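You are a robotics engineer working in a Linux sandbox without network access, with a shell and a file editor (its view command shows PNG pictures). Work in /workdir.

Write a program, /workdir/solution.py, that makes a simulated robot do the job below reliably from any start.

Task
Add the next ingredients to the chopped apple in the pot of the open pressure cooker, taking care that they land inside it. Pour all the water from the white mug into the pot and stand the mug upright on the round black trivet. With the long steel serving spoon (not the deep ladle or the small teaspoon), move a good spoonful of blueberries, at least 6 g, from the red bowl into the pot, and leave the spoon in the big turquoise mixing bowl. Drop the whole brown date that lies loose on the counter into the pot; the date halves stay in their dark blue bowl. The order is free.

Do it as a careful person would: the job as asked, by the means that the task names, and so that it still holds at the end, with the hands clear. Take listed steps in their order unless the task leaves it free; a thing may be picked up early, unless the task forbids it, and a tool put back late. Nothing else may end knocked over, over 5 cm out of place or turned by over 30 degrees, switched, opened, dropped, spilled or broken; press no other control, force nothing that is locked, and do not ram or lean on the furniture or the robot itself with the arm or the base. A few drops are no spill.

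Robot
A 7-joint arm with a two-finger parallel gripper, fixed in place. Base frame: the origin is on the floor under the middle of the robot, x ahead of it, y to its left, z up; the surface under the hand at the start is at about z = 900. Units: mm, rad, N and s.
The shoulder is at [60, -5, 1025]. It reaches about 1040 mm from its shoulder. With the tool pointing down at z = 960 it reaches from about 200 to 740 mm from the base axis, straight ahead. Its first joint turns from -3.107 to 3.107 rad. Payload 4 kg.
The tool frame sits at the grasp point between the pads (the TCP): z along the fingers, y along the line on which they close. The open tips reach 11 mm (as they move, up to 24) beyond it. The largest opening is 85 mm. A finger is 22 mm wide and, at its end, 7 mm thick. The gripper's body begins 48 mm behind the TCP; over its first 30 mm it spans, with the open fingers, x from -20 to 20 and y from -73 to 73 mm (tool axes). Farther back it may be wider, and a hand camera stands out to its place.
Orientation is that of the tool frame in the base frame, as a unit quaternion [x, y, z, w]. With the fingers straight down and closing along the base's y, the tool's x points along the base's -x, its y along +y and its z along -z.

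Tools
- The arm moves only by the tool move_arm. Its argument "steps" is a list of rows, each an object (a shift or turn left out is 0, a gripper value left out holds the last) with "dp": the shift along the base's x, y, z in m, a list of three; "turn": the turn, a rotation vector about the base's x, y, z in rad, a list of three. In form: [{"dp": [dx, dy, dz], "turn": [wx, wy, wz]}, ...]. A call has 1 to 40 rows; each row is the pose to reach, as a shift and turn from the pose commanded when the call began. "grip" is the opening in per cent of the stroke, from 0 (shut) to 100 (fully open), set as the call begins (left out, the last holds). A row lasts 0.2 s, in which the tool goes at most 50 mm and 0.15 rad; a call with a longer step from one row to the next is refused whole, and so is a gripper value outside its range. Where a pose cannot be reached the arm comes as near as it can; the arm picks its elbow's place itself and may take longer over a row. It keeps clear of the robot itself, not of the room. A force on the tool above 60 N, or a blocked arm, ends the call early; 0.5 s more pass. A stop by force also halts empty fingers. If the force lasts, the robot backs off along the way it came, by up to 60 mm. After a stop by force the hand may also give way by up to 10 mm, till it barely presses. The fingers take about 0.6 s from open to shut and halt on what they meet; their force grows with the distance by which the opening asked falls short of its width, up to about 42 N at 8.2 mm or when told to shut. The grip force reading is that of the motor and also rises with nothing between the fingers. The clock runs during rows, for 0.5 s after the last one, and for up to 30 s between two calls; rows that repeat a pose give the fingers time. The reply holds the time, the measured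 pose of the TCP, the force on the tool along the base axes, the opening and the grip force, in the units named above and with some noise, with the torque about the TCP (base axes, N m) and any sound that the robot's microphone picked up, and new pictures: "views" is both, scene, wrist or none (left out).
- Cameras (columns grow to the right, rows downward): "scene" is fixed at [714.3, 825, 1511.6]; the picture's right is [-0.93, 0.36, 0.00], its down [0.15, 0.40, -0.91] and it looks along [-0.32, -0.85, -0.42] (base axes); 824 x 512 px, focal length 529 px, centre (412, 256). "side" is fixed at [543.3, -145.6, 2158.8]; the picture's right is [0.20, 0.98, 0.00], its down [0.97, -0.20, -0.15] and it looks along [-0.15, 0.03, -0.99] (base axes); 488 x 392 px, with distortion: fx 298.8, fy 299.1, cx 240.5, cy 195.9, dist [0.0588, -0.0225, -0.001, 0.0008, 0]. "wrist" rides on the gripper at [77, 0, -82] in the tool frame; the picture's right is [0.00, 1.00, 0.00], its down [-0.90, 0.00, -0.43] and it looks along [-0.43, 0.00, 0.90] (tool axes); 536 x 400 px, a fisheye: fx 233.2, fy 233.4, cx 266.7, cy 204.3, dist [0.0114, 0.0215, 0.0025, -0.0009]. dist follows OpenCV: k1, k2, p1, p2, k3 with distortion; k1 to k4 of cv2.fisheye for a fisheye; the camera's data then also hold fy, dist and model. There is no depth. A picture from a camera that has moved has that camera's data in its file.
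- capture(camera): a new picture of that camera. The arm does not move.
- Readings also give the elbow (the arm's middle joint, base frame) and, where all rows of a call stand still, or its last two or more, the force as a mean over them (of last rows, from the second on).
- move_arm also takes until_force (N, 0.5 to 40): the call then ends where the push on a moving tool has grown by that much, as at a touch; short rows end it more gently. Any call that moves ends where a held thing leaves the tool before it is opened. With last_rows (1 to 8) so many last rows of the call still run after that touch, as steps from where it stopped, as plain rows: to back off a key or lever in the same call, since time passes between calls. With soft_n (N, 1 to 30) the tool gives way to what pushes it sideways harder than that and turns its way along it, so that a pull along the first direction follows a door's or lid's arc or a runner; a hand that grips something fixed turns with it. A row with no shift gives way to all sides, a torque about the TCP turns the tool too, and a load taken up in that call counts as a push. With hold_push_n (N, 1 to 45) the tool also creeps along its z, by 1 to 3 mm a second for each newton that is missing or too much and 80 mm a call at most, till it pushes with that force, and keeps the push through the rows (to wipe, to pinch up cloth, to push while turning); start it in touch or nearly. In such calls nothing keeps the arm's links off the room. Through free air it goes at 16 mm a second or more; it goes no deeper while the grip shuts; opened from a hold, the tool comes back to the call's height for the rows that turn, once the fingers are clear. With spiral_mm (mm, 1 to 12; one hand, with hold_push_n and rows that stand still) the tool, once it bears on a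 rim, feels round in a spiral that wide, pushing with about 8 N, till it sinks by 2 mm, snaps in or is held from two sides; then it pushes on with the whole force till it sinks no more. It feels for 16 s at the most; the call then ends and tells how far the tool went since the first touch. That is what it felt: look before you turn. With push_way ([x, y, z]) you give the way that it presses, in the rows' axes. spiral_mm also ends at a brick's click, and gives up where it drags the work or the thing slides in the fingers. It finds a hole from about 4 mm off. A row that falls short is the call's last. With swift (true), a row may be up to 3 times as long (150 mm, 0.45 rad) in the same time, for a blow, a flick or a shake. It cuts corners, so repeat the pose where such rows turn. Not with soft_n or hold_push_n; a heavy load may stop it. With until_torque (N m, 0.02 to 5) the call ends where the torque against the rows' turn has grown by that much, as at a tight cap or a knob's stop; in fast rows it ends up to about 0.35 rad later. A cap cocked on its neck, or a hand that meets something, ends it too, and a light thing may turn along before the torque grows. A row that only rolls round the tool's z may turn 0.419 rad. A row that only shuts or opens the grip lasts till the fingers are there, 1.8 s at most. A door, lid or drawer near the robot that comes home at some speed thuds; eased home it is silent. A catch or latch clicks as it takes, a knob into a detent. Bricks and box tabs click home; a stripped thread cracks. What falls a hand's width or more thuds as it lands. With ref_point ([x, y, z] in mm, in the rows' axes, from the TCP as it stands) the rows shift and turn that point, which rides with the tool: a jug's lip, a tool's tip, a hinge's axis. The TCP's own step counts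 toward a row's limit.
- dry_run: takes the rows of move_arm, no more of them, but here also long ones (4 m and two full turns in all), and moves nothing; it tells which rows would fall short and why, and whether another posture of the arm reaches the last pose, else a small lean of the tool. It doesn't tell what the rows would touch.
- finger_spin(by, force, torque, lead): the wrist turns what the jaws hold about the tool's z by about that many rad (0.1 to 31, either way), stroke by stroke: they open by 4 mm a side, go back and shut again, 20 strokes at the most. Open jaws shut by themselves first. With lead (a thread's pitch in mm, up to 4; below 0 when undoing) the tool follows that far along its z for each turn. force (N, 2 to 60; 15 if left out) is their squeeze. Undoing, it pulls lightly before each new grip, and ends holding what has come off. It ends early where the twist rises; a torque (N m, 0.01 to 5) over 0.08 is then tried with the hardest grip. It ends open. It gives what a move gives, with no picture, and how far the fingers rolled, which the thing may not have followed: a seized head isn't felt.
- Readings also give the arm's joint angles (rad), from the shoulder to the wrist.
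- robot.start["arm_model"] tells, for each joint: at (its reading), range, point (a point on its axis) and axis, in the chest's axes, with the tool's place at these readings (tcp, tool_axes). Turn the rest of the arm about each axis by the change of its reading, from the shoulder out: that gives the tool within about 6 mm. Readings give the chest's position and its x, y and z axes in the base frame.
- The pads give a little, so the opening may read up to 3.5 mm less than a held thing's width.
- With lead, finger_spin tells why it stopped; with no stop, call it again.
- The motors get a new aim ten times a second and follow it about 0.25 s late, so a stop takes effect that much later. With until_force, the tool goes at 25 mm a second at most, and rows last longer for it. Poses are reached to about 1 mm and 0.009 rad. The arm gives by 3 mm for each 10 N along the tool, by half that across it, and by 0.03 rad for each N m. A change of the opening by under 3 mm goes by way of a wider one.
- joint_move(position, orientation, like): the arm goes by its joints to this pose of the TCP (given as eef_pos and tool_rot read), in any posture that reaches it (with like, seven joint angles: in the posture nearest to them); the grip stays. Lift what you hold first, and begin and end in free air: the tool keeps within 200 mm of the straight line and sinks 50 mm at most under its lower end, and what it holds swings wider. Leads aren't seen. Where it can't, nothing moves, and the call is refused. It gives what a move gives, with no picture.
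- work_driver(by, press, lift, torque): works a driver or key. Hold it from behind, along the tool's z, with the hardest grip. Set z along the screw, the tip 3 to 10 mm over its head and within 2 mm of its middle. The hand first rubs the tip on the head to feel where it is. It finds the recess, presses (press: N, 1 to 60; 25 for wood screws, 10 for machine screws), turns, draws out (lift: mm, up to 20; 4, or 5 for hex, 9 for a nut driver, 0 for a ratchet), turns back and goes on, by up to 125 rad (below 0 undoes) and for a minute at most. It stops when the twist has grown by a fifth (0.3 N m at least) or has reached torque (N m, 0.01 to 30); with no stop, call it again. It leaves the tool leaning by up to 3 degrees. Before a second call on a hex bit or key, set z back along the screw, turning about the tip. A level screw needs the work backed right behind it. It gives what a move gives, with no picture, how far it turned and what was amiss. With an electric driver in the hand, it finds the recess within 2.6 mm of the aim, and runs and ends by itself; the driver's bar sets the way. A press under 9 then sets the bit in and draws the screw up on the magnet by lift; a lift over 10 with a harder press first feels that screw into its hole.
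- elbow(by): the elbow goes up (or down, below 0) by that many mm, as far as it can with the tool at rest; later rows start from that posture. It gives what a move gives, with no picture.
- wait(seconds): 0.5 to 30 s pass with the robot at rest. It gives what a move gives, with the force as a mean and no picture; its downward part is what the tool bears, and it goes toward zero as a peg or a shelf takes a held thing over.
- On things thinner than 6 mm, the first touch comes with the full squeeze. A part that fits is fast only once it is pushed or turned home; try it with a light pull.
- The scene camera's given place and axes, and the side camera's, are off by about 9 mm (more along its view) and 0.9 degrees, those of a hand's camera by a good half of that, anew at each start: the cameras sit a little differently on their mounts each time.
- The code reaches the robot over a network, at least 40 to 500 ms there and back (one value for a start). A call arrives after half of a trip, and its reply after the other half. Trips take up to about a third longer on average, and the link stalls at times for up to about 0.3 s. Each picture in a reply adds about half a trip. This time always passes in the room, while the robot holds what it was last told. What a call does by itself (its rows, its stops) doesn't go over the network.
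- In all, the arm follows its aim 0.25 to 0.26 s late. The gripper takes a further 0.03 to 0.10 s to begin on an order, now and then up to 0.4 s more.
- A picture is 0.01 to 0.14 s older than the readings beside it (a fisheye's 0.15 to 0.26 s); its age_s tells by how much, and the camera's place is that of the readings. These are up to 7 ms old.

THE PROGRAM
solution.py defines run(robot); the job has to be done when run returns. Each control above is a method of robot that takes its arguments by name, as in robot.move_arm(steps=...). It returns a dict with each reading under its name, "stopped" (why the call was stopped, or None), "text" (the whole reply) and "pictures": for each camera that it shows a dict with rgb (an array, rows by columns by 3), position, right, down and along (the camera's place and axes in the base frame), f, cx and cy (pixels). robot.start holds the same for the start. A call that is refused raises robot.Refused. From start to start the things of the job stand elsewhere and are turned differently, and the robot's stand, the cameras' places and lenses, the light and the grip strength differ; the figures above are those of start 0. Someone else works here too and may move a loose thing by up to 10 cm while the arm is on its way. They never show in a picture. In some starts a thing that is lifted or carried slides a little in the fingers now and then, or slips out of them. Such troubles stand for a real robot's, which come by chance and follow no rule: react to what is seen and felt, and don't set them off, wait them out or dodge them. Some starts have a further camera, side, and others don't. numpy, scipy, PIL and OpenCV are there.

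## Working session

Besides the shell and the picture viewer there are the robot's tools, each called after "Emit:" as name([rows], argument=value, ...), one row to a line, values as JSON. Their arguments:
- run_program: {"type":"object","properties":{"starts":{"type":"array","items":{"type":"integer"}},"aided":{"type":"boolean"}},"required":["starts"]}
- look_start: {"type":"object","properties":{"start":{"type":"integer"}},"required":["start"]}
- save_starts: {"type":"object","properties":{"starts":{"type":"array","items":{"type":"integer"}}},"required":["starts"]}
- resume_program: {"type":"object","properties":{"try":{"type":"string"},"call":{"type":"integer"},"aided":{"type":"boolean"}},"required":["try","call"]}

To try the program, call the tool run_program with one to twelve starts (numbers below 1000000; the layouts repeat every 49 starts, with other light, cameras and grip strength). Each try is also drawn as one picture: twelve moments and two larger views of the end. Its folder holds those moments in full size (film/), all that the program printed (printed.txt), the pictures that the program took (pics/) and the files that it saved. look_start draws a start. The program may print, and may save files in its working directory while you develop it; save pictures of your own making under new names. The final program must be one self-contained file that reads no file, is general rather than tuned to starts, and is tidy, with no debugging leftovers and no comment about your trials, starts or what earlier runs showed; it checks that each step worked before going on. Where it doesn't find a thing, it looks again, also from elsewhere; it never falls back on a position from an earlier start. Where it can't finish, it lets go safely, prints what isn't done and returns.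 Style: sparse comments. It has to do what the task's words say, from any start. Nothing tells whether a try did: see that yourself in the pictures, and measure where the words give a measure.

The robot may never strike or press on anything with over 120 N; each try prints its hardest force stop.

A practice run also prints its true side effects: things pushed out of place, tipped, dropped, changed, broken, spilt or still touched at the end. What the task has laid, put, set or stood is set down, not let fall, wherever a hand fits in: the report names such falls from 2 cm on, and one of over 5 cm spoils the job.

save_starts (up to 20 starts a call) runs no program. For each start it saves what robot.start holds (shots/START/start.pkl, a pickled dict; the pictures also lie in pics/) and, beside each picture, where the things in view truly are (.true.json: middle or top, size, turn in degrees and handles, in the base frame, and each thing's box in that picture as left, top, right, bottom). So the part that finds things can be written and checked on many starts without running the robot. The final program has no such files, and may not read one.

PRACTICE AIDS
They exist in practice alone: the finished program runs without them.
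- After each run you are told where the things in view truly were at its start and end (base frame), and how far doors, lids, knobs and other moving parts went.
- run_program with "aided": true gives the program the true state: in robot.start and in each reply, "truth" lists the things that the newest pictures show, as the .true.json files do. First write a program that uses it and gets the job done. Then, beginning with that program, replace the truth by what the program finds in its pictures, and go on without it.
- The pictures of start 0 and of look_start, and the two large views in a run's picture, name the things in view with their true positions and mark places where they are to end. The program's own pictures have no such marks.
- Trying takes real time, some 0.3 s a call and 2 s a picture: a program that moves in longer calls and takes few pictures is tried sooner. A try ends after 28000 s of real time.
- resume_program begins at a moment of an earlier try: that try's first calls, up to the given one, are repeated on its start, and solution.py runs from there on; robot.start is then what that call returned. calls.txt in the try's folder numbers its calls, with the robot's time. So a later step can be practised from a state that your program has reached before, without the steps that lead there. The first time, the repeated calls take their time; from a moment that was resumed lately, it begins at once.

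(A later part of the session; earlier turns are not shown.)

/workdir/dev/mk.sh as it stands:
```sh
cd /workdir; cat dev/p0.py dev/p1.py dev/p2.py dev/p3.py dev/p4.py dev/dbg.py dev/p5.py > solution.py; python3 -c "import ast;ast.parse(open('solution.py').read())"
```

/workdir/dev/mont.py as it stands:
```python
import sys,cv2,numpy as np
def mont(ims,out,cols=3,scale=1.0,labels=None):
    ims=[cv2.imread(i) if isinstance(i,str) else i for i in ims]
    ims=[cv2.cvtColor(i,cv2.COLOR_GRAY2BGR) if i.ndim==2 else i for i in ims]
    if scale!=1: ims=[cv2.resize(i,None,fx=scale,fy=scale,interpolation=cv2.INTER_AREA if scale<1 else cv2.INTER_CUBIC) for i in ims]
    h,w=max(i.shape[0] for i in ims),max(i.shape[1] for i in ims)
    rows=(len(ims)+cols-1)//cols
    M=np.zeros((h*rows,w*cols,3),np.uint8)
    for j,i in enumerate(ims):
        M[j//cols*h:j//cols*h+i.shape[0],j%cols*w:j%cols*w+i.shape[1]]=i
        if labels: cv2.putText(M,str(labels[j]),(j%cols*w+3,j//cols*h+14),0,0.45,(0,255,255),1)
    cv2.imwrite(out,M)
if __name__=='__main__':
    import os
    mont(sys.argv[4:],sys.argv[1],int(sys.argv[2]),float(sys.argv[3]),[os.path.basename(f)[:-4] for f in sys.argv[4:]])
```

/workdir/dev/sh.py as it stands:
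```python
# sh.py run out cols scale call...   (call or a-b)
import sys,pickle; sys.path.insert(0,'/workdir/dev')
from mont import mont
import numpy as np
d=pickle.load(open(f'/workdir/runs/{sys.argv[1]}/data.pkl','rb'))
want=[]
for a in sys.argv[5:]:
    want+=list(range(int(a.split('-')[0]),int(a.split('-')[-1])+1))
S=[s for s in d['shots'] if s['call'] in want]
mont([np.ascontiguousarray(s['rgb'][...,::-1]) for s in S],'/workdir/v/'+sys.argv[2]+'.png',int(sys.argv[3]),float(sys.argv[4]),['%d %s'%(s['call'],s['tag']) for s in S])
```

Emit:
resume_program(try="019_start27", call=77, aided=true)

```text
start 27: the program ran to its end; ended at 496 s after 154 calls; force stops 0; side effects: none; picture: runs/022_start27/film.png
truly, at the start (base frame, mm): mug middle [422.0, -568.0, 947.0], turned 180.0 degrees; inner pot middle [782.0, -150.0, 1056.0], turned -57.0 degrees; trivet middle [390.0, -30.0, 909.0], turned -90.0 degrees; serving spoon middle [300.0, -364.0, 911.0], turned 113.0 degrees; blueberry bowl middle [480.0, 190.0, 928.0], turned -90.0 degrees; mixing bowl middle [280.0, 140.0, 943.0], turned -90.0 degrees; date middle [225.0, -33.0, 910.0], turned -41.0 degrees; pressure key middle [659.0, -186.0, 1053.0], slid to -0.0 (shut 0.0, open 2.0); steam key middle [659.0, -186.0, 1032.0], slid to -0.0 (shut 0.0, open 2.0); stop key middle [659.0, -186.0, 1004.0], slid to -0.0 (shut 0.0, open 2.0); spatula middle [567.0, -35.0, 927.0], turned 64.0 degrees; apple piece middle [715.0, -126.0, 1047.0], turned -58.0 degrees; apple piece middle [717.0, -178.0, 1040.0], turned 76.0 degrees; apple piece middle [722.0, -144.0, 1025.0], turned -108.0 degrees; apple piece middle [735.0, -176.0, 1057.0], turned 129.0 degrees; minutes dial middle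 [669.0, -225.0, 976.0], turned to 0.0 degrees (shut 0.0, open 270.0)
truly, at the end (base frame, mm): mug middle [422.0, -568.0, 947.0], turned 180.0 degrees; inner pot middle [782.0, -150.0, 1056.0], turned -57.0 degrees; trivet middle [390.0, -30.0, 909.0], turned -90.0 degrees; serving spoon middle [228.0, 185.0, 970.0], turned -42.0 degrees; blueberry bowl middle [480.0, 190.0, 928.0], turned -90.0 degrees; mixing bowl middle [280.0, 140.0, 943.0], turned -90.0 degrees; date middle [819.0, -144.0, 1055.0], turned 77.0 degrees; spatula middle [567.0, -35.0, 927.0], turned 64.0 degrees
truly, parts that move: pressure key slides from 0 (shut) to 2 (open) mm: -0 at the start, -0 to -0 on the way, -0 at the end; steam key slides from 0 (shut) to 2 (open) mm: -0 at the start, -0 to -0 on the way, -0 at the end; stop key slides from 0 (shut) to 2 (open) mm: -0 at the start, -0 to -0 on the way, -0 at the end; minutes dial turns from 0 (shut) to 270 (open) degrees: 0 at the start, 0 to 0 on the way, 0 at the end; dial turns from 0 (shut) to 355 (open) degrees: 0 at the start, 0 to 0 on the way, 0 at the end; simmer key slides from 0 (shut) to 2 (open) mm: -0 at the start, -0 to -0 on the way, -0 at the end; warm key slides from 0 (shut) to 2 (open) mm: -0 at the start, -0 to -0 on the way, -0 at the end; start key slides from 0 (shut) to 2 (open) mm: -0 at the start, -0 to -0 on the way, -0 at the end
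Trouble: the spoon sat askew between the pads
True True
```

```bash
cd /workdir; grep -n "HELD\|TROUBLE\|COUNT\|SEEN.*spoon spoon\|LAID" runs/022_start27/log.txt | cut -c1-150; n=$(grep -n HELD runs/022_start27/log.txt | head -1 | cut -d: -f1); sed -n "$((n-2)),$((n+10))p" runs/022_start27/log.txt | cut -c1-200; sh dev/mk.sh
```

```text
74:SEEN find spoon spoon [ 267.4 -427.2  900. ] yaw 119 score 0.68 err [-0.6 -0.2] dyaw -2
79:SEEN near spoon spoon [ 267.5 -424.9  900. ] yaw 120 score 0.42 err [-0.5  2.1] dyaw -1
81:SEEN take spoon spoon [ 268.1 -424.4  900. ] yaw 120 score 0.36 err [0.1 2.6] dyaw -1
83:SEEN take spoon spoon [ 268.  -422.9  900. ] yaw 121 score 0.32 err [-0.   4.1] dyaw -0
86:HELD take spoon spoon score 0.68 slide 9.6  | [2. 0. 0.] dtilt 16 | [ 1. -1.  0.] dtilt 1
94:TROUBLE the spoon sat askew between the pads
100:SEEN find spoon spoon [ 299.8 -408.2  900. ] yaw 161 score 0.63 err [-0.2 -0.2] dyaw -1
105:SEEN near spoon spoon [ 299.1 -407.9  900. ] yaw 162 score 0.52 err [-0.9  0.1] dyaw 0
107:SEEN take spoon spoon [ 299.7 -407.   900. ] yaw 162 score 0.51 err [-0.3  1. ] dyaw 0
109:SEEN take spoon spoon [ 299.3 -407.2  900. ] yaw 162 score 0.51 err [-0.7  0.8] dyaw 0
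112:HELD take spoon spoon score 0.65 slide 0.8  | [1. 0. 0.] dtilt -0 | [1. 0. 0.] dtilt -0
120:HELD near red bowl spoon score 0.80 slide 1.6  | [-0. -1.  1.] dtilt -0 | [-0.  1.  1.] dtilt -0
127:HELD count spoon score 0.86 slide 4.4  | [-0. -1.  0.] dtilt 2 | [0. 0. 1.] dtilt 0
128:COUNT 21
132:HELD near pot spoon score 0.74 slide 2.8  | [-1.  0. -0.] dtilt 2 | [-4.  1. -1.] dtilt 2
136:HELD tip spoon score 0.71 slide 3.6  | [-1. -0. -0.] dtilt 1 | [-1.  1. -1.] dtilt -0
137:COUNT 0
143:HELD near mixing bowl spoon score 0.76 slide 5.0  | [-1.  1.  0.] dtilt -1 | [-0.  1. -0.] dtilt 1
146:HELD lay spoon score 0.74 slide 5.2  | [-0.  1.  1.] dtilt -1 | [0. 2. 1.] dtilt 1
149:HELD lay spoon score 0.67 slide 1.6  | [-0.  1.  1.] dtilt 1 | [-0.  1.  1.] dtilt 0
153:LAID 0.8302364945411682
  #91 move t367 p[269.9, -425.3, 928.7] h138 l25 b0 F[-0.3, 0.5, -0.4] M[-0.01, 0.0, 0.0] w9.9 f36.1 q[-1.0, 0.8, 0.1, 1.1, 0.1, 1.6, -2.8] 
  #92 move t369 p[269.1, -424.0, 968.5] h138 l25 b0 F[-0.4, -0.8, -0.4] M[-0.02, -0.04, 0.01] w9.9 f36.1 q[-1.0, 0.8, 0.1, 1.1, 0.1, 1.7, -2.8] 
HELD take spoon spoon score 0.68 slide 9.6  | [2. 0. 0.] dtilt 16 | [ 1. -1.  0.] dtilt 1
  #94 move t372 p[270.0, -424.8, 1040.0] h138 l25 b0 F[-0.1, 0.0, -0.8] M[-0.03, -0.02, 0.02] w9.9 f35.4 q[-1.0, 0.7, 0.1, 0.9, 0.1, 1.9, -2.8] 
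  #95 join t373 p[302.3, -404.7, 1040.2] h164 l26 b16 F[0.1, 0.1, -1.4] M[-0.01, -0.04, -0.01] w9.9 f35.9 q[-0.7, 0.6, 0.1, 1.2, 0.4, 1.6, -2.7] 
  #96 move t375 p[303.3, -405.8, 1007.0] h164 l26 b16 F[0.1, -1.1, -0.8] M[-0.05, -0.03, 0.01] w9.9 f35.9 q[-0.7, 0.6, 0.0, 1.3, 0.4, 1.6, -2.8] 
  #97 move t379 p[301.9, -404.8, 927.9] h164 l26 b16 F[0.6, 0.4, 0.8] M[-0.01, -0.05, -0.03] w9.9 f36.0 q[-0.7, 0.7, 0.0, 1.4, 0.4, 1.4, -2.9] stopped in row 17: the force on the tool changed by as mu
  #98 wait t381 p[301.9, -404.8, 927.9] h164 l26 b16 F[0.1, -0.7, 0.5] M[-0.01, -0.06, 0.0] w9.9 f36.0 q[-0.7, 0.7, 0.0, 1.4, 0.4, 1.4, -2.9] 
  #99 move t382 p[301.7, -405.3, 929.8] h164 l26 b16 F[-1.3, -0.3, 2.4] M[-0.01, 0.03, 0.02] w33.4 f0.2 q[-0.7, 0.7, 0.0, 1.4, 0.4, 1.4, -2.9] 
  #100 move t385 p[301.3, -405.1, 1038.1] h164 l26 b16 F[0.1, -0.1, 0.1] M[-0.01, 0.03, -0.03] w33.4 f0.2 q[-0.7, 0.6, 0.0, 1.2, 0.4, 1.6, -2.7] 
TROUBLE the spoon sat askew between the pads
  #102 move t386 p[301.3, -405.1, 1038.1] h164 l26 b16 F[0.1, 0.2, -0.3] M[0.0, 0.0, 0.03] w33.4 f0.1 q[-0.7, 0.6, 0.0, 1.2, 0.4, 1.6, -2.7] 
  #103 move t387 p[302.2, -405.8, 1040.6] h164 l26 b16 F[-0.1, -0.1, 0.2] M[-0.01, 0.02, -0.01] w33.4 f0.0 q[-0.7, 0.6, 0.0, 1.2, 0.4, 1.7, -2.7] 
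```

Emit:
run_program(starts=[3,4,8,15,17,18,19,20], aided=true)

```text
start 3: the program ran to its end; ended at 343 s after 150 calls; force stops 0; side effects: none; picture: runs/023_start3/film.png
truly, at the start (base frame, mm): mug middle [431.0, -369.0, 947.0], turned -179.0 degrees; inner pot middle [782.0, -150.0, 1056.0], turned -57.0 degrees; trivet middle [390.0, -30.0, 909.0], turned -90.0 degrees; serving spoon middle [263.0, -324.0, 911.0], turned -83.0 degrees; blueberry bowl middle [480.0, 190.0, 928.0], turned -90.0 degrees; mixing bowl middle [280.0, 140.0, 943.0], turned -90.0 degrees; date middle [421.0, -248.0, 910.0], turned 73.0 degrees; pressure key middle [659.0, -186.0, 1053.0], slid to -0.0 (shut 0.0, open 2.0); steam key middle [659.0, -186.0, 1032.0], slid to -0.0 (shut 0.0, open 2.0); stop key middle [659.0, -186.0, 1004.0], slid to -0.0 (shut 0.0, open 2.0); spatula middle [567.0, -35.0, 927.0], turned 64.0 degrees; apple piece middle [715.0, -126.0, 1047.0], turned -58.0 degrees; apple piece middle [717.0, -178.0, 1040.0], turned 76.0 degrees; apple piece middle [722.0, -144.0, 1025.0], turned -108.0 degrees; apple piece middle [735.0, -176.0, 1057.0], turned 129.0 degrees; minutes dial middle [669.0, -225.0, 976.0], turned to 0.0 degrees (shut 0.0, open 270.0)
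truly, at the end (base frame, mm): mug middle [381.0, -43.0, 965.0], turned -126.0 degrees; inner pot middle [782.0, -150.0, 1056.0], turned -57.0 degrees; trivet middle [390.0, -30.0, 909.0], turned -90.0 degrees; serving spoon middle [218.0, 171.0, 970.0], turned -27.0 degrees; blueberry bowl middle [480.0, 190.0, 928.0], turned -90.0 degrees; mixing bowl middle [280.0, 140.0, 943.0], turned -90.0 degrees; date middle [807.0, -144.0, 1057.0], turned -7.0 degrees; spatula middle [567.0, -35.0, 927.0], turned 64.0 degrees; pressure key middle [659.0, -186.0, 1053.0], slid to -0.0 (shut 0.0, open 2.0); steam key middle [659.0, -186.0, 1032.0], slid to -0.0 (shut 0.0, open 2.0); stop key middle [659.0, -186.0, 1004.0], slid to -0.0 (shut 0.0, open 2.0); apple piece middle [715.0, -126.0, 1047.0], turned -58.0 degrees; minutes dial middle [669.0, -225.0, 976.0], turned to 0.0 degrees (shut 0.0, open 270.0); apple piece middle [722.0, -144.0, 1025.0], turned -108.0 degrees; apple piece middle [717.0, -178.0, 1040.0], turned 75.0 degrees; apple piece middle [728.0, -125.0, 1003.0], turned 171.0 degrees
truly, parts that move: pressure key slides from 0 (shut) to 2 (open) mm: -0 at the start, -0 to -0 on the way, -0 at the end; steam key slides from 0 (shut) to 2 (open) mm: -0 at the start, -0 to -0 on the way, -0 at the end; stop key slides from 0 (shut) to 2 (open) mm: -0 at the start, -0 to -0 on the way, -0 at the end; minutes dial turns from 0 (shut) to 270 (open) degrees: 0 at the start, 0 to 0 on the way, 0 at the end; simmer key slides from 0 (shut) to 2 (open) mm: -0 at the start, -0 to -0 on the way, -0 at the end; warm key slides from 0 (shut) to 2 (open) mm: -0 at the start, -0 to -0 on the way, -0 at the end; start key slides from 0 (shut) to 2 (open) mm: -0 at the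 start, -0 to -0 on the way, -0 at the end; dial turns from 0 (shut) to 355 (open) degrees: 0 at the start, 0 to 0 on the way, 0 at the end
All done.

start 4: the program ran to its end; ended at 332 s after 161 calls; force stops 0; side effects: none; picture: runs/023_start4/film.png
truly, at the start (base frame, mm): mug middle [477.0, -421.0, 947.0], turned 109.0 degrees; inner pot middle [832.0, -150.0, 1056.0], turned -57.0 degrees; trivet middle [440.0, -30.0, 909.0], turned -90.0 degrees; serving spoon middle [304.0, -277.0, 911.0], turned 71.0 degrees; blueberry bowl middle [574.0, 294.0, 928.0], turned -16.0 degrees; mixing bowl middle [330.0, 140.0, 943.0], turned -90.0 degrees; date middle [417.0, -282.0, 910.0], turned 139.0 degrees; spatula middle [617.0, -35.0, 927.0], turned 64.0 degrees; pressure key middle [709.0, -186.0, 1053.0], slid to -0.0 (shut 0.0, open 2.0); steam key middle [709.0, -186.0, 1032.0], slid to -0.0 (shut 0.0, open 2.0); stop key middle [709.0, -186.0, 1004.0], slid to -0.0 (shut 0.0, open 2.0); minutes dial middle [719.0, -225.0, 976.0], turned to 0.0 degrees (shut 0.0, open 270.0); apple piece middle [785.0, -176.0, 1057.0], turned 129.0 degrees; apple piece middle [802.0, -95.0, 1050.0], turned -147.0 degrees; apple piece middle [801.0, -144.0, 1055.0], turned -113.0 degrees; apple piece middle [796.0, -199.0, 1041.0], turned 93.0 degrees
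truly, at the end (base frame, mm): mug middle [432.0, -44.0, 965.0], turned -118.0 degrees; inner pot middle [832.0, -150.0, 1056.0], turned -57.0 degrees; trivet middle [440.0, -30.0, 909.0], turned -90.0 degrees; serving spoon middle [270.0, 177.0, 971.0], turned -32.0 degrees; blueberry bowl middle [574.0, 294.0, 928.0], turned -16.0 degrees; mixing bowl middle [330.0, 140.0, 943.0], turned -90.0 degrees; date middle [863.0, -136.0, 1055.0], turned 36.0 degrees; spatula middle [617.0, -35.0, 927.0], turned 64.0 degrees; pressure key middle [709.0, -186.0, 1053.0], slid to -0.0 (shut 0.0, open 2.0); steam key middle [709.0, -186.0, 1032.0], slid to -0.0 (shut 0.0, open 2.0); stop key middle [709.0, -186.0, 1004.0], slid to -0.0 (shut 0.0, open 2.0); minutes dial middle [719.0, -225.0, 976.0], turned to 0.0 degrees (shut 0.0, open 270.0); date bowl middle [693.0, 92.0, 919.0], turned -90.0 degrees; date half middle [703.0, 73.0, 912.0], turned 0.0 degrees; simmer key middle [751.0, -249.0, 1053.0], slid to -0.0 (shut 0.0, open 2.0); date half middle [703.0, 107.0, 912.0], turned 26.0 degrees
truly, parts that move: pressure key slides from 0 (shut) to 2 (open) mm: -0 at the start, -0 to -0 on the way, -0 at the end; steam key slides from 0 (shut) to 2 (open) mm: -0 at the start, -0 to -0 on the way, -0 at the end; stop key slides from 0 (shut) to 2 (open) mm: -0 at the start, -0 to -0 on the way, -0 at the end; minutes dial turns from 0 (shut) to 270 (open) degrees: 0 at the start, 0 to 0 on the way, 0 at the end; simmer key slides from 0 (shut) to 2 (open) mm: -0 at the start, -0 to -0 on the way, -0 at the end; dial turns from 0 (shut) to 355 (open) degrees: 0 at the start, 0 to 0 on the way, 0 at the end; warm key slides from 0 (shut) to 2 (open) mm: -0 at the start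, -0 to -0 on the way, -0 at the end; start key slides from 0 (shut) to 2 (open) mm: -0 at the start, -0 to -0 on the way, -0 at the end
All done.

start 8: the program ran to its end; ended at 360 s after 152 calls; force stops 0; side effects: none; picture: runs/023_start8/film.png
truly, at the start (base frame, mm): mug middle [305.0, -475.0, 947.0], turned -47.0 degrees; inner pot middle [782.0, -150.0, 1056.0], turned -57.0 degrees; trivet middle [390.0, -30.0, 909.0], turned -90.0 degrees; serving spoon middle [231.0, -255.0, 911.0], turned -78.0 degrees; blueberry bowl middle [480.0, 190.0, 928.0], turned -90.0 degrees; mixing bowl middle [280.0, 140.0, 943.0], turned -90.0 degrees; date middle [376.0, -214.0, 910.0], turned -66.0 degrees; spatula middle [567.0, -35.0, 927.0], turned 64.0 degrees; date bowl middle [643.0, 92.0, 919.0], turned -90.0 degrees; date half middle [653.0, 107.0, 912.0], turned 26.0 degrees; date half middle [653.0, 73.0, 912.0], turned 0.0 degrees; apple piece middle [715.0, -126.0, 1047.0], turned -58.0 degrees; apple piece middle [752.0, -95.0, 1050.0], turned -147.0 degrees; apple piece middle [741.0, -105.0, 1031.0], turned -137.0 degrees; pressure key middle [659.0, -186.0, 1053.0], slid to -0.0 (shut 0.0, open 2.0); steam key middle [659.0, -186.0, 1032.0], slid to -0.0 (shut 0.0, open 2.0)
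truly, at the end (base frame, mm): mug middle [408.0, -21.0, 965.0], turned 20.0 degrees; inner pot middle [782.0, -150.0, 1056.0], turned -57.0 degrees; trivet middle [390.0, -30.0, 909.0], turned -90.0 degrees; serving spoon middle [229.0, 187.0, 971.0], turned -42.0 degrees; blueberry bowl middle [480.0, 190.0, 928.0], turned -90.0 degrees; mixing bowl middle [280.0, 140.0, 943.0], turned -90.0 degrees; date middle [813.0, -140.0, 1054.0], turned -137.0 degrees; spatula middle [567.0, -35.0, 927.0], turned 64.0 degrees; pressure key middle [659.0, -186.0, 1053.0], slid to -0.0 (shut 0.0, open 2.0); steam key middle [659.0, -186.0, 1032.0], slid to -0.0 (shut 0.0, open 2.0); stop key middle [659.0, -186.0, 1004.0], slid to -0.0 (shut 0.0, open 2.0); apple piece middle [715.0, -126.0, 1047.0], turned -58.0 degrees; minutes dial middle [669.0, -225.0, 976.0], turned to 0.0 degrees (shut 0.0, open 270.0); apple piece middle [722.0, -144.0, 1025.0], turned -108.0 degrees; apple piece middle [717.0, -178.0, 1039.0], turned 75.0 degrees; date bowl middle [643.0, 92.0, 919.0], turned -90.0 degrees
truly, parts that move: pressure key slides from 0 (shut) to 2 (open) mm: -0 at the start, -0 to -0 on the way, -0 at the end; steam key slides from 0 (shut) to 2 (open) mm: -0 at the start, -0 to -0 on the way, -0 at the end; stop key slides from 0 (shut) to 2 (open) mm: -0 at the start, -0 to -0 on the way, -0 at the end; minutes dial turns from 0 (shut) to 270 (open) degrees: 0 at the start, 0 to 0 on the way, 0 at the end; simmer key slides from 0 (shut) to 2 (open) mm: -0 at the start, -0 to -0 on the way, -0 at the end; warm key slides from 0 (shut) to 2 (open) mm: -0 at the start, -0 to -0 on the way, -0 at the end; start key slides from 0 (shut) to 2 (open) mm: -0 at the start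, -0 to -0 on the way, -0 at the end; dial turns from 0 (shut) to 355 (open) degrees: 0 at the start, 0 to 0 on the way, 0 at the end
All done.

start 15: the program ran to its end; ended at 497 s after 203 calls; force stops 0; side effects: none; picture: runs/023_start15/film.png
truly, at the start (base frame, mm): mug middle [335.0, -511.0, 947.0], turned 62.0 degrees; inner pot middle [782.0, -150.0, 1056.0], turned -57.0 degrees; trivet middle [390.0, -30.0, 909.0], turned -90.0 degrees; serving spoon middle [270.0, -250.0, 911.0], turned -90.0 degrees; blueberry bowl middle [480.0, 190.0, 928.0], turned -90.0 degrees; mixing bowl middle [280.0, 140.0, 943.0], turned -90.0 degrees; date middle [432.0, -212.0, 910.0], turned -62.0 degrees; spatula middle [567.0, -35.0, 927.0], turned 64.0 degrees; date bowl middle [643.0, 92.0, 919.0], turned -90.0 degrees; date half middle [653.0, 107.0, 912.0], turned 26.0 degrees; date half middle [653.0, 73.0, 912.0], turned 0.0 degrees; apple piece middle [715.0, -126.0, 1047.0], turned -58.0 degrees; apple piece middle [752.0, -95.0, 1050.0], turned -147.0 degrees; apple piece middle [741.0, -105.0, 1031.0], turned -137.0 degrees; pressure key middle [659.0, -186.0, 1053.0], slid to -0.0 (shut 0.0, open 2.0); steam key middle [659.0, -186.0, 1032.0], slid to -0.0 (shut 0.0, open 2.0)
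truly, at the end (base frame, mm): mug middle [388.0, -9.0, 965.0], turned 98.0 degrees; inner pot middle [782.0, -150.0, 1056.0], turned -57.0 degrees; trivet middle [390.0, -30.0, 909.0], turned -90.0 degrees; serving spoon middle [218.0, 172.0, 971.0], turned -27.0 degrees; blueberry bowl middle [480.0, 190.0, 928.0], turned -90.0 degrees; mixing bowl middle [280.0, 140.0, 943.0], turned -90.0 degrees; date middle [815.0, -148.0, 1050.0], turned -93.0 degrees; spatula middle [567.0, -35.0, 927.0], turned 64.0 degrees; pressure key middle [659.0, -186.0, 1053.0], slid to -0.0 (shut 0.0, open 2.0); steam key middle [659.0, -186.0, 1032.0], slid to -0.0 (shut 0.0, open 2.0); stop key middle [659.0, -186.0, 1004.0], slid to -0.0 (shut 0.0, open 2.0); apple piece middle [715.0, -126.0, 1047.0], turned -58.0 degrees; minutes dial middle [669.0, -225.0, 976.0], turned to 0.0 degrees (shut 0.0, open 270.0); apple piece middle [722.0, -144.0, 1025.0], turned -107.0 degrees; apple piece middle [717.0, -178.0, 1039.0], turned 75.0 degrees; date bowl middle [643.0, 92.0, 919.0], turned -90.0 degrees
truly, parts that move: pressure key slides from 0 (shut) to 2 (open) mm: -0 at the start, -0 to -0 on the way, -0 at the end; steam key slides from 0 (shut) to 2 (open) mm: -0 at the start, -0 to -0 on the way, -0 at the end; stop key slides from 0 (shut) to 2 (open) mm: -0 at the start, -0 to -0 on the way, -0 at the end; simmer key slides from 0 (shut) to 2 (open) mm: -0 at the start, -0 to -0 on the way, -0 at the end; minutes dial turns from 0 (shut) to 270 (open) degrees: 0 at the start, 0 to 0 on the way, 0 at the end; warm key slides from 0 (shut) to 2 (open) mm: -0 at the start, -0 to -0 on the way, -0 at the end; start key slides from 0 (shut) to 2 (open) mm: -0 at the start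, -0 to -0 on the way, -0 at the end; dial turns from 0 (shut) to 355 (open) degrees: 0 at the start, 0 to 0 on the way, 0 at the end
Trouble: the spoon sat askew between the pads
Trouble: the spoon sat askew between the pads
All done.

start 17: the program ran to its end; ended at 1215 s after 566 calls; force stops 0; side effects: mug tipped; spilled 169 ml or g; mug was dropped, not set down; something was spilt; picture: runs/023_start17/film.png
truly, at the start (base frame, mm): mug middle [414.0, -472.0, 947.0], turned 22.0 degrees; inner pot middle [782.0, -150.0, 1056.0], turned -57.0 degrees; trivet middle [390.0, -30.0, 909.0], turned -90.0 degrees; serving spoon middle [255.0, -418.0, 911.0], turned 70.0 degrees; blueberry bowl middle [480.0, 190.0, 928.0], turned -90.0 degrees; mixing bowl middle [280.0, 140.0, 943.0], turned -90.0 degrees; date middle [358.0, -214.0, 910.0], turned 101.0 degrees; spatula middle [567.0, -35.0, 927.0], turned 64.0 degrees; date bowl middle [643.0, 92.0, 919.0], turned -90.0 degrees; date half middle [653.0, 107.0, 912.0], turned 26.0 degrees; date half middle [653.0, 73.0, 912.0], turned 0.0 degrees; apple piece middle [715.0, -126.0, 1047.0], turned -58.0 degrees; apple piece middle [752.0, -95.0, 1050.0], turned -147.0 degrees; pressure key middle [659.0, -186.0, 1053.0], slid to -0.0 (shut 0.0, open 2.0); steam key middle [659.0, -186.0, 1032.0], slid to -0.0 (shut 0.0, open 2.0); apple piece middle [777.0, -81.0, 1048.0], turned -123.0 degrees
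truly, at the end (base frame, mm): mug middle [602.0, -96.0, 931.0], turned 54.0 degrees; inner pot middle [783.0, -150.0, 1056.0], turned -56.0 degrees; trivet middle [390.0, -30.0, 909.0], turned -90.0 degrees; serving spoon middle [229.0, 187.0, 971.0], turned -42.0 degrees; blueberry bowl middle [480.0, 190.0, 928.0], turned -90.0 degrees; mixing bowl middle [280.0, 140.0, 943.0], turned -90.0 degrees; date middle [816.0, -148.0, 1050.0], turned 97.0 degrees; oats dish middle [595.0, 550.0, 923.0], turned -90.0 degrees; apple middle [550.0, 640.0, 933.0], turned -40.0 degrees; apple middle [525.0, 735.0, 933.0], turned 10.0 degrees; apple middle [630.0, 710.0, 933.0], turned -90.0 degrees; vanilla bowl middle [766.0, 463.0, 919.0], turned -40.0 degrees; top left drawer unit drawer middle [427.0, 630.0, 771.0], slid to 0.0 (shut 0.0, open 475.0)
truly, parts that move: pressure key slides from 0 (shut) to 2 (open) mm: -0 at the start, -0 to -0 on the way, -0 at the end; steam key slides from 0 (shut) to 2 (open) mm: -0 at the start, -0 to -0 on the way, -0 at the end; stop key slides from 0 (shut) to 2 (open) mm: -0 at the start, -0 to -0 on the way, -0 at the end; simmer key slides from 0 (shut) to 2 (open) mm: -0 at the start, -0 to -0 on the way, -0 at the end; warm key slides from 0 (shut) to 2 (open) mm: -0 at the start, -0 to -0 on the way, -0 at the end; minutes dial turns from 0 (shut) to 270 (open) degrees: 0 at the start, 0 to 0 on the way, 0 at the end; start key slides from 0 (shut) to 2 (open) mm: -0 at the start, -0 to -0 on the way, -0 at the end; dial turns from 0 (shut) to 355 (open) degrees: 0 at the start, 0 to 0 on the way, 0 at the end
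Trouble: the mug slipped out
Trouble: the mug is not where it was
Trouble: the mug is not where it was
Trouble: there is no room at the mug
Trouble: the mug was not found
Trouble: there is no room at the mug
Trouble: it found no way there; nothing moved
Trouble: it found no way there; nothing moved
Trouble: there is no room at the mug
Trouble: the mug is not where it was
Trouble: the mug is not where it was
Trouble: the mug is not where it was
Not done: pour the water into the pot; stand the mug on the trivet

start 18: the program ran to its end; ended at 545 s after 292 calls; force stops 0; side effects: none; picture: runs/023_start18/film.png
truly, at the start (base frame, mm): mug middle [424.0, -376.0, 947.0], turned -51.0 degrees; inner pot middle [782.0, -100.0, 1056.0], turned -57.0 degrees; trivet middle [390.0, 20.0, 909.0], turned -90.0 degrees; serving spoon middle [243.0, -263.0, 911.0], turned 110.0 degrees; blueberry bowl middle [480.0, 240.0, 928.0], turned -90.0 degrees; mixing bowl middle [280.0, 190.0, 943.0], turned -90.0 degrees; date middle [387.0, -199.0, 910.0], turned 24.0 degrees; spatula middle [567.0, 15.0, 927.0], turned 64.0 degrees; pressure key middle [659.0, -136.0, 1053.0], slid to -0.0 (shut 0.0, open 2.0); steam key middle [659.0, -136.0, 1032.0], slid to -0.0 (shut 0.0, open 2.0); stop key middle [659.0, -136.0, 1004.0], slid to -0.0 (shut 0.0, open 2.0); apple piece middle [715.0, -76.0, 1047.0], turned -58.0 degrees; minutes dial middle [669.0, -175.0, 976.0], turned to 0.0 degrees (shut 0.0, open 270.0); apple piece middle [717.0, -128.0, 1040.0], turned 76.0 degrees; apple piece middle [722.0, -94.0, 1025.0], turned -108.0 degrees; simmer key middle [701.0, -199.0, 1053.0], slid to -0.0 (shut 0.0, open 2.0)
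truly, at the end (base frame, mm): mug middle [390.0, 37.0, 965.0], turned 97.0 degrees; inner pot middle [782.0, -100.0, 1056.0], turned -57.0 degrees; trivet middle [390.0, 20.0, 909.0], turned -90.0 degrees; serving spoon middle [214.0, 212.0, 971.0], turned -19.0 degrees; blueberry bowl middle [480.0, 240.0, 928.0], turned -90.0 degrees; mixing bowl middle [280.0, 190.0, 943.0], turned -90.0 degrees; date middle [807.0, -93.0, 1056.0], turned -7.0 degrees; spatula middle [567.0, 15.0, 927.0], turned 64.0 degrees; pressure key middle [659.0, -136.0, 1053.0], slid to -0.0 (shut 0.0, open 2.0); steam key middle [659.0, -136.0, 1032.0], slid to -0.0 (shut 0.0, open 2.0); stop key middle [659.0, -136.0, 1004.0], slid to -0.0 (shut 0.0, open 2.0); apple piece middle [715.0, -76.0, 1047.0], turned -58.0 degrees; minutes dial middle [669.0, -175.0, 976.0], turned to 0.0 degrees (shut 0.0, open 270.0); apple piece middle [722.0, -94.0, 1025.0], turned -108.0 degrees; apple piece middle [717.0, -128.0, 1039.0], turned 75.0 degrees; simmer key middle [701.0, -199.0, 1053.0], slid to -0.0 (shut 0.0, open 2.0)
truly, parts that move: pressure key slides from 0 (shut) to 2 (open) mm: -0 at the start, -0 to -0 on the way, -0 at the end; steam key slides from 0 (shut) to 2 (open) mm: -0 at the start, -0 to -0 on the way, -0 at the end; stop key slides from 0 (shut) to 2 (open) mm: -0 at the start, -0 to -0 on the way, -0 at the end; minutes dial turns from 0 (shut) to 270 (open) degrees: 0 at the start, 0 to 0 on the way, 0 at the end; simmer key slides from 0 (shut) to 2 (open) mm: -0 at the start, -0 to -0 on the way, -0 at the end; warm key slides from 0 (shut) to 2 (open) mm: -0 at the start, -0 to -0 on the way, -0 at the end; dial turns from 0 (shut) to 355 (open) degrees: 0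 at the start, 0 to 0 on the way, 0 at the end; start key slides from 0 (shut) to 2 (open) mm: -0 at the start, -0 to -0 on the way, -0 at the end
Trouble: the spoon sat askew between the pads
Trouble: the spoon sat askew between the pads
Trouble: the spoon slipped out
All done.

start 19: the program ran to its end; ended at 336 s after 158 calls; force stops 0; side effects: none; picture: runs/023_start19/film.png
truly, at the start (base frame, mm): mug middle [331.0, -523.0, 947.0], turned -96.0 degrees; inner pot middle [832.0, -150.0, 1056.0], turned -57.0 degrees; trivet middle [440.0, -30.0, 909.0], turned -90.0 degrees; serving spoon middle [365.0, -310.0, 911.0], turned 97.0 degrees; blueberry bowl middle [530.0, 190.0, 928.0], turned -90.0 degrees; mixing bowl middle [330.0, 140.0, 943.0], turned -90.0 degrees; date middle [468.0, -248.0, 910.0], turned 46.0 degrees; pressure key middle [709.0, -186.0, 1053.0], slid to -0.0 (shut 0.0, open 2.0); steam key middle [709.0, -186.0, 1032.0], slid to -0.0 (shut 0.0, open 2.0); spatula middle [617.0, -35.0, 927.0], turned 64.0 degrees; stop key middle [709.0, -186.0, 1004.0], slid to -0.0 (shut 0.0, open 2.0); minutes dial middle [719.0, -225.0, 976.0], turned to 0.0 degrees (shut 0.0, open 270.0); simmer key middle [751.0, -249.0, 1053.0], slid to -0.0 (shut 0.0, open 2.0); apple piece middle [785.0, -176.0, 1057.0], turned 129.0 degrees; warm key middle [751.0, -249.0, 1032.0], slid to -0.0 (shut 0.0, open 2.0); apple piece middle [802.0, -95.0, 1050.0], turned -147.0 degrees
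truly, at the end (base frame, mm): mug middle [452.0, -17.0, 965.0], turned 58.0 degrees; inner pot middle [832.0, -150.0, 1056.0], turned -57.0 degrees; trivet middle [440.0, -30.0, 909.0], turned -90.0 degrees; serving spoon middle [271.0, 176.0, 970.0], turned -32.0 degrees; blueberry bowl middle [530.0, 190.0, 928.0], turned -90.0 degrees; mixing bowl middle [330.0, 140.0, 943.0], turned -90.0 degrees; date middle [870.0, -142.0, 1055.0], turned -112.0 degrees; spatula middle [617.0, -35.0, 927.0], turned 64.0 degrees; pressure key middle [709.0, -186.0, 1053.0], slid to -0.0 (shut 0.0, open 2.0); steam key middle [709.0, -186.0, 1032.0], slid to -0.0 (shut 0.0, open 2.0); stop key middle [709.0, -186.0, 1004.0], slid to -0.0 (shut 0.0, open 2.0); minutes dial middle [719.0, -225.0, 976.0], turned to 0.0 degrees (shut 0.0, open 270.0); date bowl middle [693.0, 92.0, 919.0], turned -90.0 degrees; date half middle [703.0, 73.0, 912.0], turned 0.0 degrees; simmer key middle [751.0, -249.0, 1053.0], slid to -0.0 (shut 0.0, open 2.0); date half middle [703.0, 107.0, 912.0], turned 26.0 degrees
truly, parts that move: pressure key slides from 0 (shut) to 2 (open) mm: -0 at the start, -0 to -0 on the way, -0 at the end; steam key slides from 0 (shut) to 2 (open) mm: -0 at the start, -0 to -0 on the way, -0 at the end; stop key slides from 0 (shut) to 2 (open) mm: -0 at the start, -0 to -0 on the way, -0 at the end; minutes dial turns from 0 (shut) to 270 (open) degrees: 0 at the start, 0 to 0 on the way, 0 at the end; simmer key slides from 0 (shut) to 2 (open) mm: -0 at the start, -0 to -0 on the way, -0 at the end; warm key slides from 0 (shut) to 2 (open) mm: -0 at the start, -0 to -0 on the way, -0 at the end; dial turns from 0 (shut) to 355 (open) degrees: 0 at the start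, 0 to 0 on the way, 0 at the end; start key slides from 0 (shut) to 2 (open) mm: -0 at the start, -0 to -0 on the way, -0 at the end
All done.

start 20: the program ran to its end; ended at 341 s after 160 calls; force stops 0; side effects: none; picture: runs/023_start20/film.png
truly, at the start (base frame, mm): mug middle [379.0, -488.0, 947.0], turned -59.0 degrees; inner pot middle [782.0, -150.0, 1056.0], turned -57.0 degrees; trivet middle [390.0, -30.0, 909.0], turned -90.0 degrees; serving spoon middle [260.0, -323.0, 911.0], turned 85.0 degrees; blueberry bowl middle [480.0, 190.0, 928.0], turned -90.0 degrees; mixing bowl middle [280.0, 140.0, 943.0], turned -90.0 degrees; date middle [377.0, -189.0, 910.0], turned 62.0 degrees; pressure key middle [659.0, -186.0, 1053.0], slid to -0.0 (shut 0.0, open 2.0); steam key middle [659.0, -186.0, 1032.0], slid to -0.0 (shut 0.0, open 2.0); stop key middle [659.0, -186.0, 1004.0], slid to -0.0 (shut 0.0, open 2.0); spatula middle [567.0, -35.0, 927.0], turned 64.0 degrees; apple piece middle [715.0, -126.0, 1047.0], turned -58.0 degrees; apple piece middle [717.0, -178.0, 1040.0], turned 76.0 degrees; apple piece middle [722.0, -144.0, 1025.0], turned -108.0 degrees; apple piece middle [735.0, -176.0, 1057.0], turned 129.0 degrees; minutes dial middle [669.0, -225.0, 976.0], turned to 0.0 degrees (shut 0.0, open 270.0)
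truly, at the end (base frame, mm): mug middle [384.0, -11.0, 965.0], turned 106.0 degrees; inner pot middle [782.0, -150.0, 1056.0], turned -57.0 degrees; trivet middle [390.0, -30.0, 909.0], turned -90.0 degrees; serving spoon middle [219.0, 173.0, 970.0], turned -28.0 degrees; blueberry bowl middle [480.0, 190.0, 928.0], turned -90.0 degrees; mixing bowl middle [280.0, 140.0, 943.0], turned -90.0 degrees; date middle [814.0, -138.0, 1055.0], turned 46.0 degrees; spatula middle [567.0, -35.0, 927.0], turned 64.0 degrees; pressure key middle [659.0, -186.0, 1053.0], slid to -0.0 (shut 0.0, open 2.0); steam key middle [659.0, -186.0, 1032.0], slid to -0.0 (shut 0.0, open 2.0); stop key middle [659.0, -186.0, 1004.0], slid to -0.0 (shut 0.0, open 2.0); apple piece middle [715.0, -126.0, 1047.0], turned -58.0 degrees; minutes dial middle [669.0, -225.0, 976.0], turned to 0.0 degrees (shut 0.0, open 270.0); apple piece middle [722.0, -144.0, 1025.0], turned -108.0 degrees; apple piece middle [717.0, -178.0, 1039.0], turned 75.0 degrees; simmer key middle [701.0, -249.0, 1053.0], slid to -0.0 (shut 0.0, open 2.0)
truly, parts that move: pressure key slides from 0 (shut) to 2 (open) mm: -0 at the start, -0 to -0 on the way, -0 at the end; steam key slides from 0 (shut) to 2 (open) mm: -0 at the start, -0 to -0 on the way, -0 at the end; stop key slides from 0 (shut) to 2 (open) mm: -0 at the start, -0 to -0 on the way, -0 at the end; minutes dial turns from 0 (shut) to 270 (open) degrees: 0 at the start, 0 to 0 on the way, 0 at the end; simmer key slides from 0 (shut) to 2 (open) mm: -0 at the start, -0 to -0 on the way, -0 at the end; warm key slides from 0 (shut) to 2 (open) mm: -0 at the start, -0 to -0 on the way, -0 at the end; start key slides from 0 (shut) to 2 (open)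 mm: -0 at the start, -0 to -0 on the way, -0 at the end; dial turns from 0 (shut) to 355 (open) degrees: 0 at the start, 0 to 0 on the way, 0 at the end
All done.
```

```bash
cd /workdir; n=$(grep -n "TROUBLE the mug slipped" runs/023_start17/log.txt | head -1 | cut -d: -f1); sed -n "$((n-26)),$((n+3))p" runs/023_start17/log.txt | cut -c1-330; grep -l "leant\|hardest press" runs/023*/log.txt; for r in runs/023*; do echo $r $(grep -h "COUNT\|WEIGHT" $r/log.txt | tr '\n' ' '); done
```

```text
  #106 move t241 p[236.5, 180.2, 1099.0] h-42 l-2 b0 F[-0.2, 0.2, 0.3] M[-0.03, 0.0, -0.02] w34.2 f0.0 q[1.0, -0.2, 0.2, 1.8, -0.0, 1.5, -1.5] 
LAID 0.8092206716537476
  #108 move t243 p[236.4, 180.2, 1098.9] h-42 l-2 b0 F[0.1, 0.2, 0.3] M[0.01, -0.03, -0.01] w85.2 f0.0 q[1.0, -0.2, 0.2, 1.8, -0.0, 1.5, -1.5] 
  #109 join t248 p[474.0, -111.1, 1128.7] h-59 l8 b0 F[-0.3, 0.0, 1.3] M[-0.02, -0.02, 0.03] w85.2 f0.0 q[-0.2, 0.2, 0.0, 1.4, 0.1, 1.5, -0.8] 
  #110 join t251 p[380.0, -434.3, 1147.9] h-70 l15 b0 F[0.3, -0.2, 0.0] M[-0.01, -0.04, 0.04] w85.2 f0.0 q[-0.9, 0.4, 0.0, 1.1, 0.1, 1.4, -0.3] 
  #111 move t252 p[380.7, -434.5, 1148.0] h-70 l15 b-0 F[0.4, 0.5, -1.1] M[0.02, 0.03, 0.0] w85.2 f0.1 q[-0.9, 0.4, 0.0, 1.1, 0.1, 1.4, -0.3] 
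SEEN find mug mug [ 396.8 -479.2  900. ] yaw 22 score 0.79 err [ 0.4 -0.1] dyaw 0
  #113 join t259 p[364.7, -464.1, 1125.8] h-31 l32 b-0 F[0.0, 0.5, 0.2] M[0.02, -0.01, 0.01] w85.2 f0.1 q[-1.2, 0.2, 0.0, 1.5, -0.4, 1.0, 0.8] 
  #114 join t263 p[346.2, -492.6, 1102.7] h9 l49 b0 F[0.3, -0.2, -0.5] M[0.02, 0.0, -0.05] w85.2 f0.2 q[-1.5, 0.6, -0.0, 1.2, -0.9, 1.4, 1.8] 
  #115 join t265 p[339.7, -502.4, 1094.4] h22 l55 b0 F[1.2, 1.7, -1.1] M[-0.01, -0.04, 0.0] w85.2 f0.1 q[-1.5, 0.8, 0.0, 1.0, -0.9, 1.7, 1.9] 
  #116 move t267 p[338.9, -502.3, 1022.1] h22 l55 b-0 F[0.2, -0.3, 0.2] M[0.05, 0.03, 0.01] w85.2 f0.0 q[-1.5, 0.8, -0.0, 1.1, -0.9, 1.6, 2.1] 
SEEN near mug mug [ 398.1 -479.8  900. ] yaw 22 score 0.48 err [ 1.7 -0.7] dyaw 0
  #118 move t271 p[357.8, -495.9, 976.1] h22 l55 b-0 F[1.0, 0.2, 0.9] M[0.0, 0.0, 0.01] w85.2 f0.1 q[-1.5, 0.9, -0.0, 1.2, -0.9, 1.5, 2.1] 
SEEN take mug mug [ 397.9 -480.1  900. ] yaw 22 score 0.47 err [ 1.6 -1. ] dyaw 0
  #120 move t274 p[396.5, -481.5, 970.7] h22 l55 b0 F[-0.3, -0.3, 0.1] M[0.02, 0.01, 0.0] w85.2 f0.0 q[-1.4, 0.8, -0.0, 1.3, -0.9, 1.4, 2.1] 
SEEN take mug mug [ 397.6 -479.9  900. ] yaw 22 score 0.82 err [ 1.2 -0.8] dyaw 0
  #122 move t276 p[396.2, -481.3, 971.2] h22 l55 b1 F[-0.2, 0.7, 0.6] M[0.03, 0.07, 0.02] w77.4 f24.8 q[-1.4, 0.8, -0.0, 1.3, -0.9, 1.4, 2.1] 
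  #123 move t278 p[395.5, -481.3, 1010.8] h22 l55 b0 F[-1.6, 0.2, -3.4] M[-0.03, 0.0, -0.01] w78.3 f24.2 q[-1.4, 0.8, -0.0, 1.2, -0.9, 1.5, 2.0] 
HELD take mug mug score 0.46 slide 0.0  | [ -0.   2. -39.] dtilt 2 | [ -0.   2. -39.] dtilt 2
  dry every row is in reach
  #126 move t286 p[606.2, -202.1, 1214.1] h3 l55 b-0 F[0.0, -0.4, -3.3] M[0.01, 0.03, 0.01] w78.3 f24.8 q[-0.7, 0.1, -0.1, 1.6, -0.8, 0.8, 1.1] 
SEEN near pot pot [ 781.9 -150.9  900. ] yaw 302 score 0.66 err [-0.1 -0.9] dyaw -1
HELD near pot mug score 0.60 slide 11.2  | [  1.   2. -39.] dtilt 1 | [  1.   2. -49.] dtilt -1
  #128 wait t290 p[606.2, -202.1, 1214.1] h3 l55 b-0 F[0.2, 0.4, -4.3] M[-0.03, 0.0, 0.0] w78.3 f24.3 q[-0.7, 0.1, -0.1, 1.6, -0.8, 0.8, 1.1] 
  #129 move t293 p[693.4, -196.1, 1209.1] h4 l54 b0 F[0.1, 0.2, -0.8] M[-0.04, -0.05, -0.02] w0.0 f20.1 q[-0.6, 0.3, -0.1, 1.4, -0.7, 0.7, 0.9] heard: thud | stopped in row 8: the held thing left the tool; the commanded pose is now the measured one
  #130 wait t294 p[692.8, -197.5, 1208.1] h3 l54 b0 F[-0.3, 0.7, 0.8] M[-0.01, 0.03, 0.04] w0.0 f20.5 q[-0.6, 0.3, -0.1, 1.4, -0.7, 0.7, 0.9] 
TROUBLE the mug slipped out
  #132 move t296 p[692.8, -197.5, 1208.0] h3 l54 b0 F[0.0, 0.6, -0.2] M[0.02, 0.0, 0.02] w85.2 f0.0 q[-0.6, 0.3, -0.1, 1.4, -0.7, 0.7, 0.9] 
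  #133 move t299 p[607.5, -202.8, 1205.5] h3 l53 b0 F[-0.9, 0.0, -0.8] M[0.01, -0.01, -0.01] w85.2 f0.1 q[-0.7, 0.1, -0.1, 1.6, -0.8, 0.8, 1.1] 
  #134 move t300 p[607.8, -202.7, 1205.5] h3 l53 b0 F[0.8, -0.3, 0.9] M[0.03, 0.0, 0.03] w85.2 f0.0 q[-0.7, 0.1, -0.1, 1.6, -0.8, 0.8, 1.1] 
runs/023_start15 COUNT 19 COUNT 0 WEIGHT 4.71 3.0
runs/023_start17 COUNT 18 COUNT 0
runs/023_start18 COUNT 18 COUNT 0 WEIGHT 4.68 3.01
runs/023_start19 COUNT 22 COUNT 0 WEIGHT 4.63 2.92
runs/023_start20 COUNT 17 COUNT 0 WEIGHT 4.63 3.02
runs/023_start3 COUNT 19 COUNT 0 WEIGHT 4.54 2.96
runs/023_start4 COUNT 22 COUNT 0 WEIGHT 4.7 2.89
runs/023_start8 COUNT 22 COUNT 0 WEIGHT 4.54 3.11
```

```bash
cd /workdir; python3 dev/sh.py 023_start17 a 3 0.9 121 124 127; grep -h "HELD.* mug score" runs/01[7-9]*/log.txt runs/023*/log.txt | awk '$0 ~ /slide ([5-9]|[1-9][0-9])/' | cut -c1-150; grep -h "w7[0-9]\.[0-9] f" runs/023_start*/log.txt | sed -E 's/.* (w7[0-9.]+ f[0-9]+).*/\1/' | sort | uniq -c | sort -k3 | awk '{printf "%s:%s/%s ", $1,$2,$3}'
```

```text
HELD near pot mug score 0.71 slide 5.3  | [-1. -0. -5.] dtilt 1 | [ 0.  0. -2.] dtilt -1
HELD near trivet mug score 0.85 slide 8.2  | [ 1.  2. -5.] dtilt 2 | [0. 1. 1.] dtilt 1
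HELD near pot mug score 0.81 slide 5.4  | [-1. -0. -0.] dtilt 1 | [-2.  1. -1.] dtilt -2
HELD near trivet mug score 0.84 slide 7.7  | [2. 2. 3.] dtilt 4 | [-0.  1.  1.] dtilt 1
HELD stand mug score 0.84 slide 10.9  | [-3. -1. -5.] dtilt 2 | [0. 0. 0.] dtilt -1
HELD near pot mug score 0.75 slide 5.3  | [-1.  0.  0.] dtilt -0 | [-3.  0. -0.] dtilt -3
HELD near pot mug score 0.74 slide 5.0  | [-1. -0.  1.] dtilt -0 | [-1.  0. -0.] dtilt -4
HELD near pot mug score 0.70 slide 6.5  | [-2.  4. -8.] dtilt 3 | [-1.  3. -5.] dtilt 0
HELD near trivet mug score 0.83 slide 7.0  | [-1.  1. -7.] dtilt 2 | [-2. -1. -0.] dtilt 2
HELD stand mug score 0.79 slide 8.3  | [-2. -1.  1.] dtilt 1 | [-2.  0. -4.] dtilt -2
HELD near pot mug score 0.81 slide 8.4  | [ 2. -2.  0.] dtilt -0 | [-2.  1.  0.] dtilt -4
HELD near trivet mug score 0.84 slide 6.5  | [-1. -1.  0.] dtilt 4 | [ 0. -1. -0.] dtilt -0
HELD stand mug score 0.79 slide 8.1  | [-1. -1. -0.] dtilt 4 | [ 1. -0. -0.] dtilt -1
HELD near pot mug score 0.69 slide 19.3  | [  7.   0. -12.] dtilt 5 | [ 1. -0. -4.] dtilt -3
HELD near trivet mug score 0.77 slide 13.6  | [  4.   3. -13.] dtilt 5 | [ 1.  1. -1.] dtilt 4
HELD near pot mug score 0.71 slide 6.6  | [ 0.  0. -0.] dtilt -0 | [-1.  1. -6.] dtilt -1
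HELD stand mug score 0.82 slide 5.8  | [-1. -0.  0.] dtilt -0 | [ 0.  2. -4.] dtilt -1
HELD near pot mug score 0.72 slide 6.0  | [-2. -0.  1.] dtilt -0 | [-1. -1. -1.] dtilt -3
HELD near trivet mug score 0.85 slide 10.5  | [ -1.   0. -10.] dtilt 2 | [ 1.  0. -1.] dtilt 1
HELD stand mug score 0.86 slide 8.2  | [ 0.  0. -8.] dtilt 1 | [-1.  0. -1.] dtilt 0
HELD near pot mug score 0.74 slide 6.7  | [-1. -1. -0.] dtilt 1 | [-1. -1. -5.] dtilt -2
HELD near pot mug score 0.60 slide 11.2  | [  1.   2. -39.] dtilt 1 | [  1.   2. -49.] dtilt -1
HELD near pot mug score 0.75 slide 7.2  | [ 1. -1. -0.] dtilt -0 | [-1.  0. -4.] dtilt -3
HELD near trivet mug score 0.90 slide 6.8  | [-0. -1. -3.] dtilt 3 | [1. 0. 0.] dtilt -0
HELD stand mug score 0.84 slide 5.4  | [ 1. -1. -6.] dtilt 3 | [ 2.  0. -2.] dtilt 2
HELD near pot mug score 0.73 slide 7.9  | [ 1. -2.  0.] dtilt -0 | [-1. -0. -3.] dtilt -3
HELD near trivet mug score 0.79 slide 6.6  | [ 0. -2. -4.] dtilt 3 | [-0.  1. -1.] dtilt 1
HELD stand mug score 0.81 slide 5.3  | [-0. -1. -4.] dtilt 3 | [-0.  1. -2.] dtilt 1
HELD near pot mug score 0.74 slide 7.4  | [ 1.  0. -5.] dtilt 2 | [-0.  1. -0.] dtilt 0
HELD near trivet mug score 0.81 slide 10.0  | [ -1.  -1. -10.] dtilt -0 | [-2. -1.  0.] dtilt -0
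HELD stand mug score 0.80 slide 5.1  | [-2. -1.  0.] dtilt -0 | [-1.  0. -3.] dtilt -1
HELD take mug mug score 0.74 slide 5.3  | [-0. -1. -1.] dtilt -0 | [ 1. -2. -1.] dtilt -3
HELD near pot mug score 0.68 slide 6.1  | [-1.  1. -1.] dtilt -0 | [-0.  0. -4.] dtilt -2
1:w78.5/f22 2:w77.0/f22 17:w77.3/f22 1:w78.5/f23 2:w77.3/f23 1:w77.4/f24 3:w78.3/f24 1:w78.2/f27 1:w78.6/f28 15:w78.2/f28 6:w78.2/f29 18:w78.6/f29 1:w78.9/f30 22:w78.6/f30 4:w78.6/f31 22:w78.9/f31 1:w78.9/f32 6:w77.6/f36 11:w77.6/f37 1:w77.6/f38 5:w78.7/f42 18:w78.7/f43 1:w78.7/f44 
```

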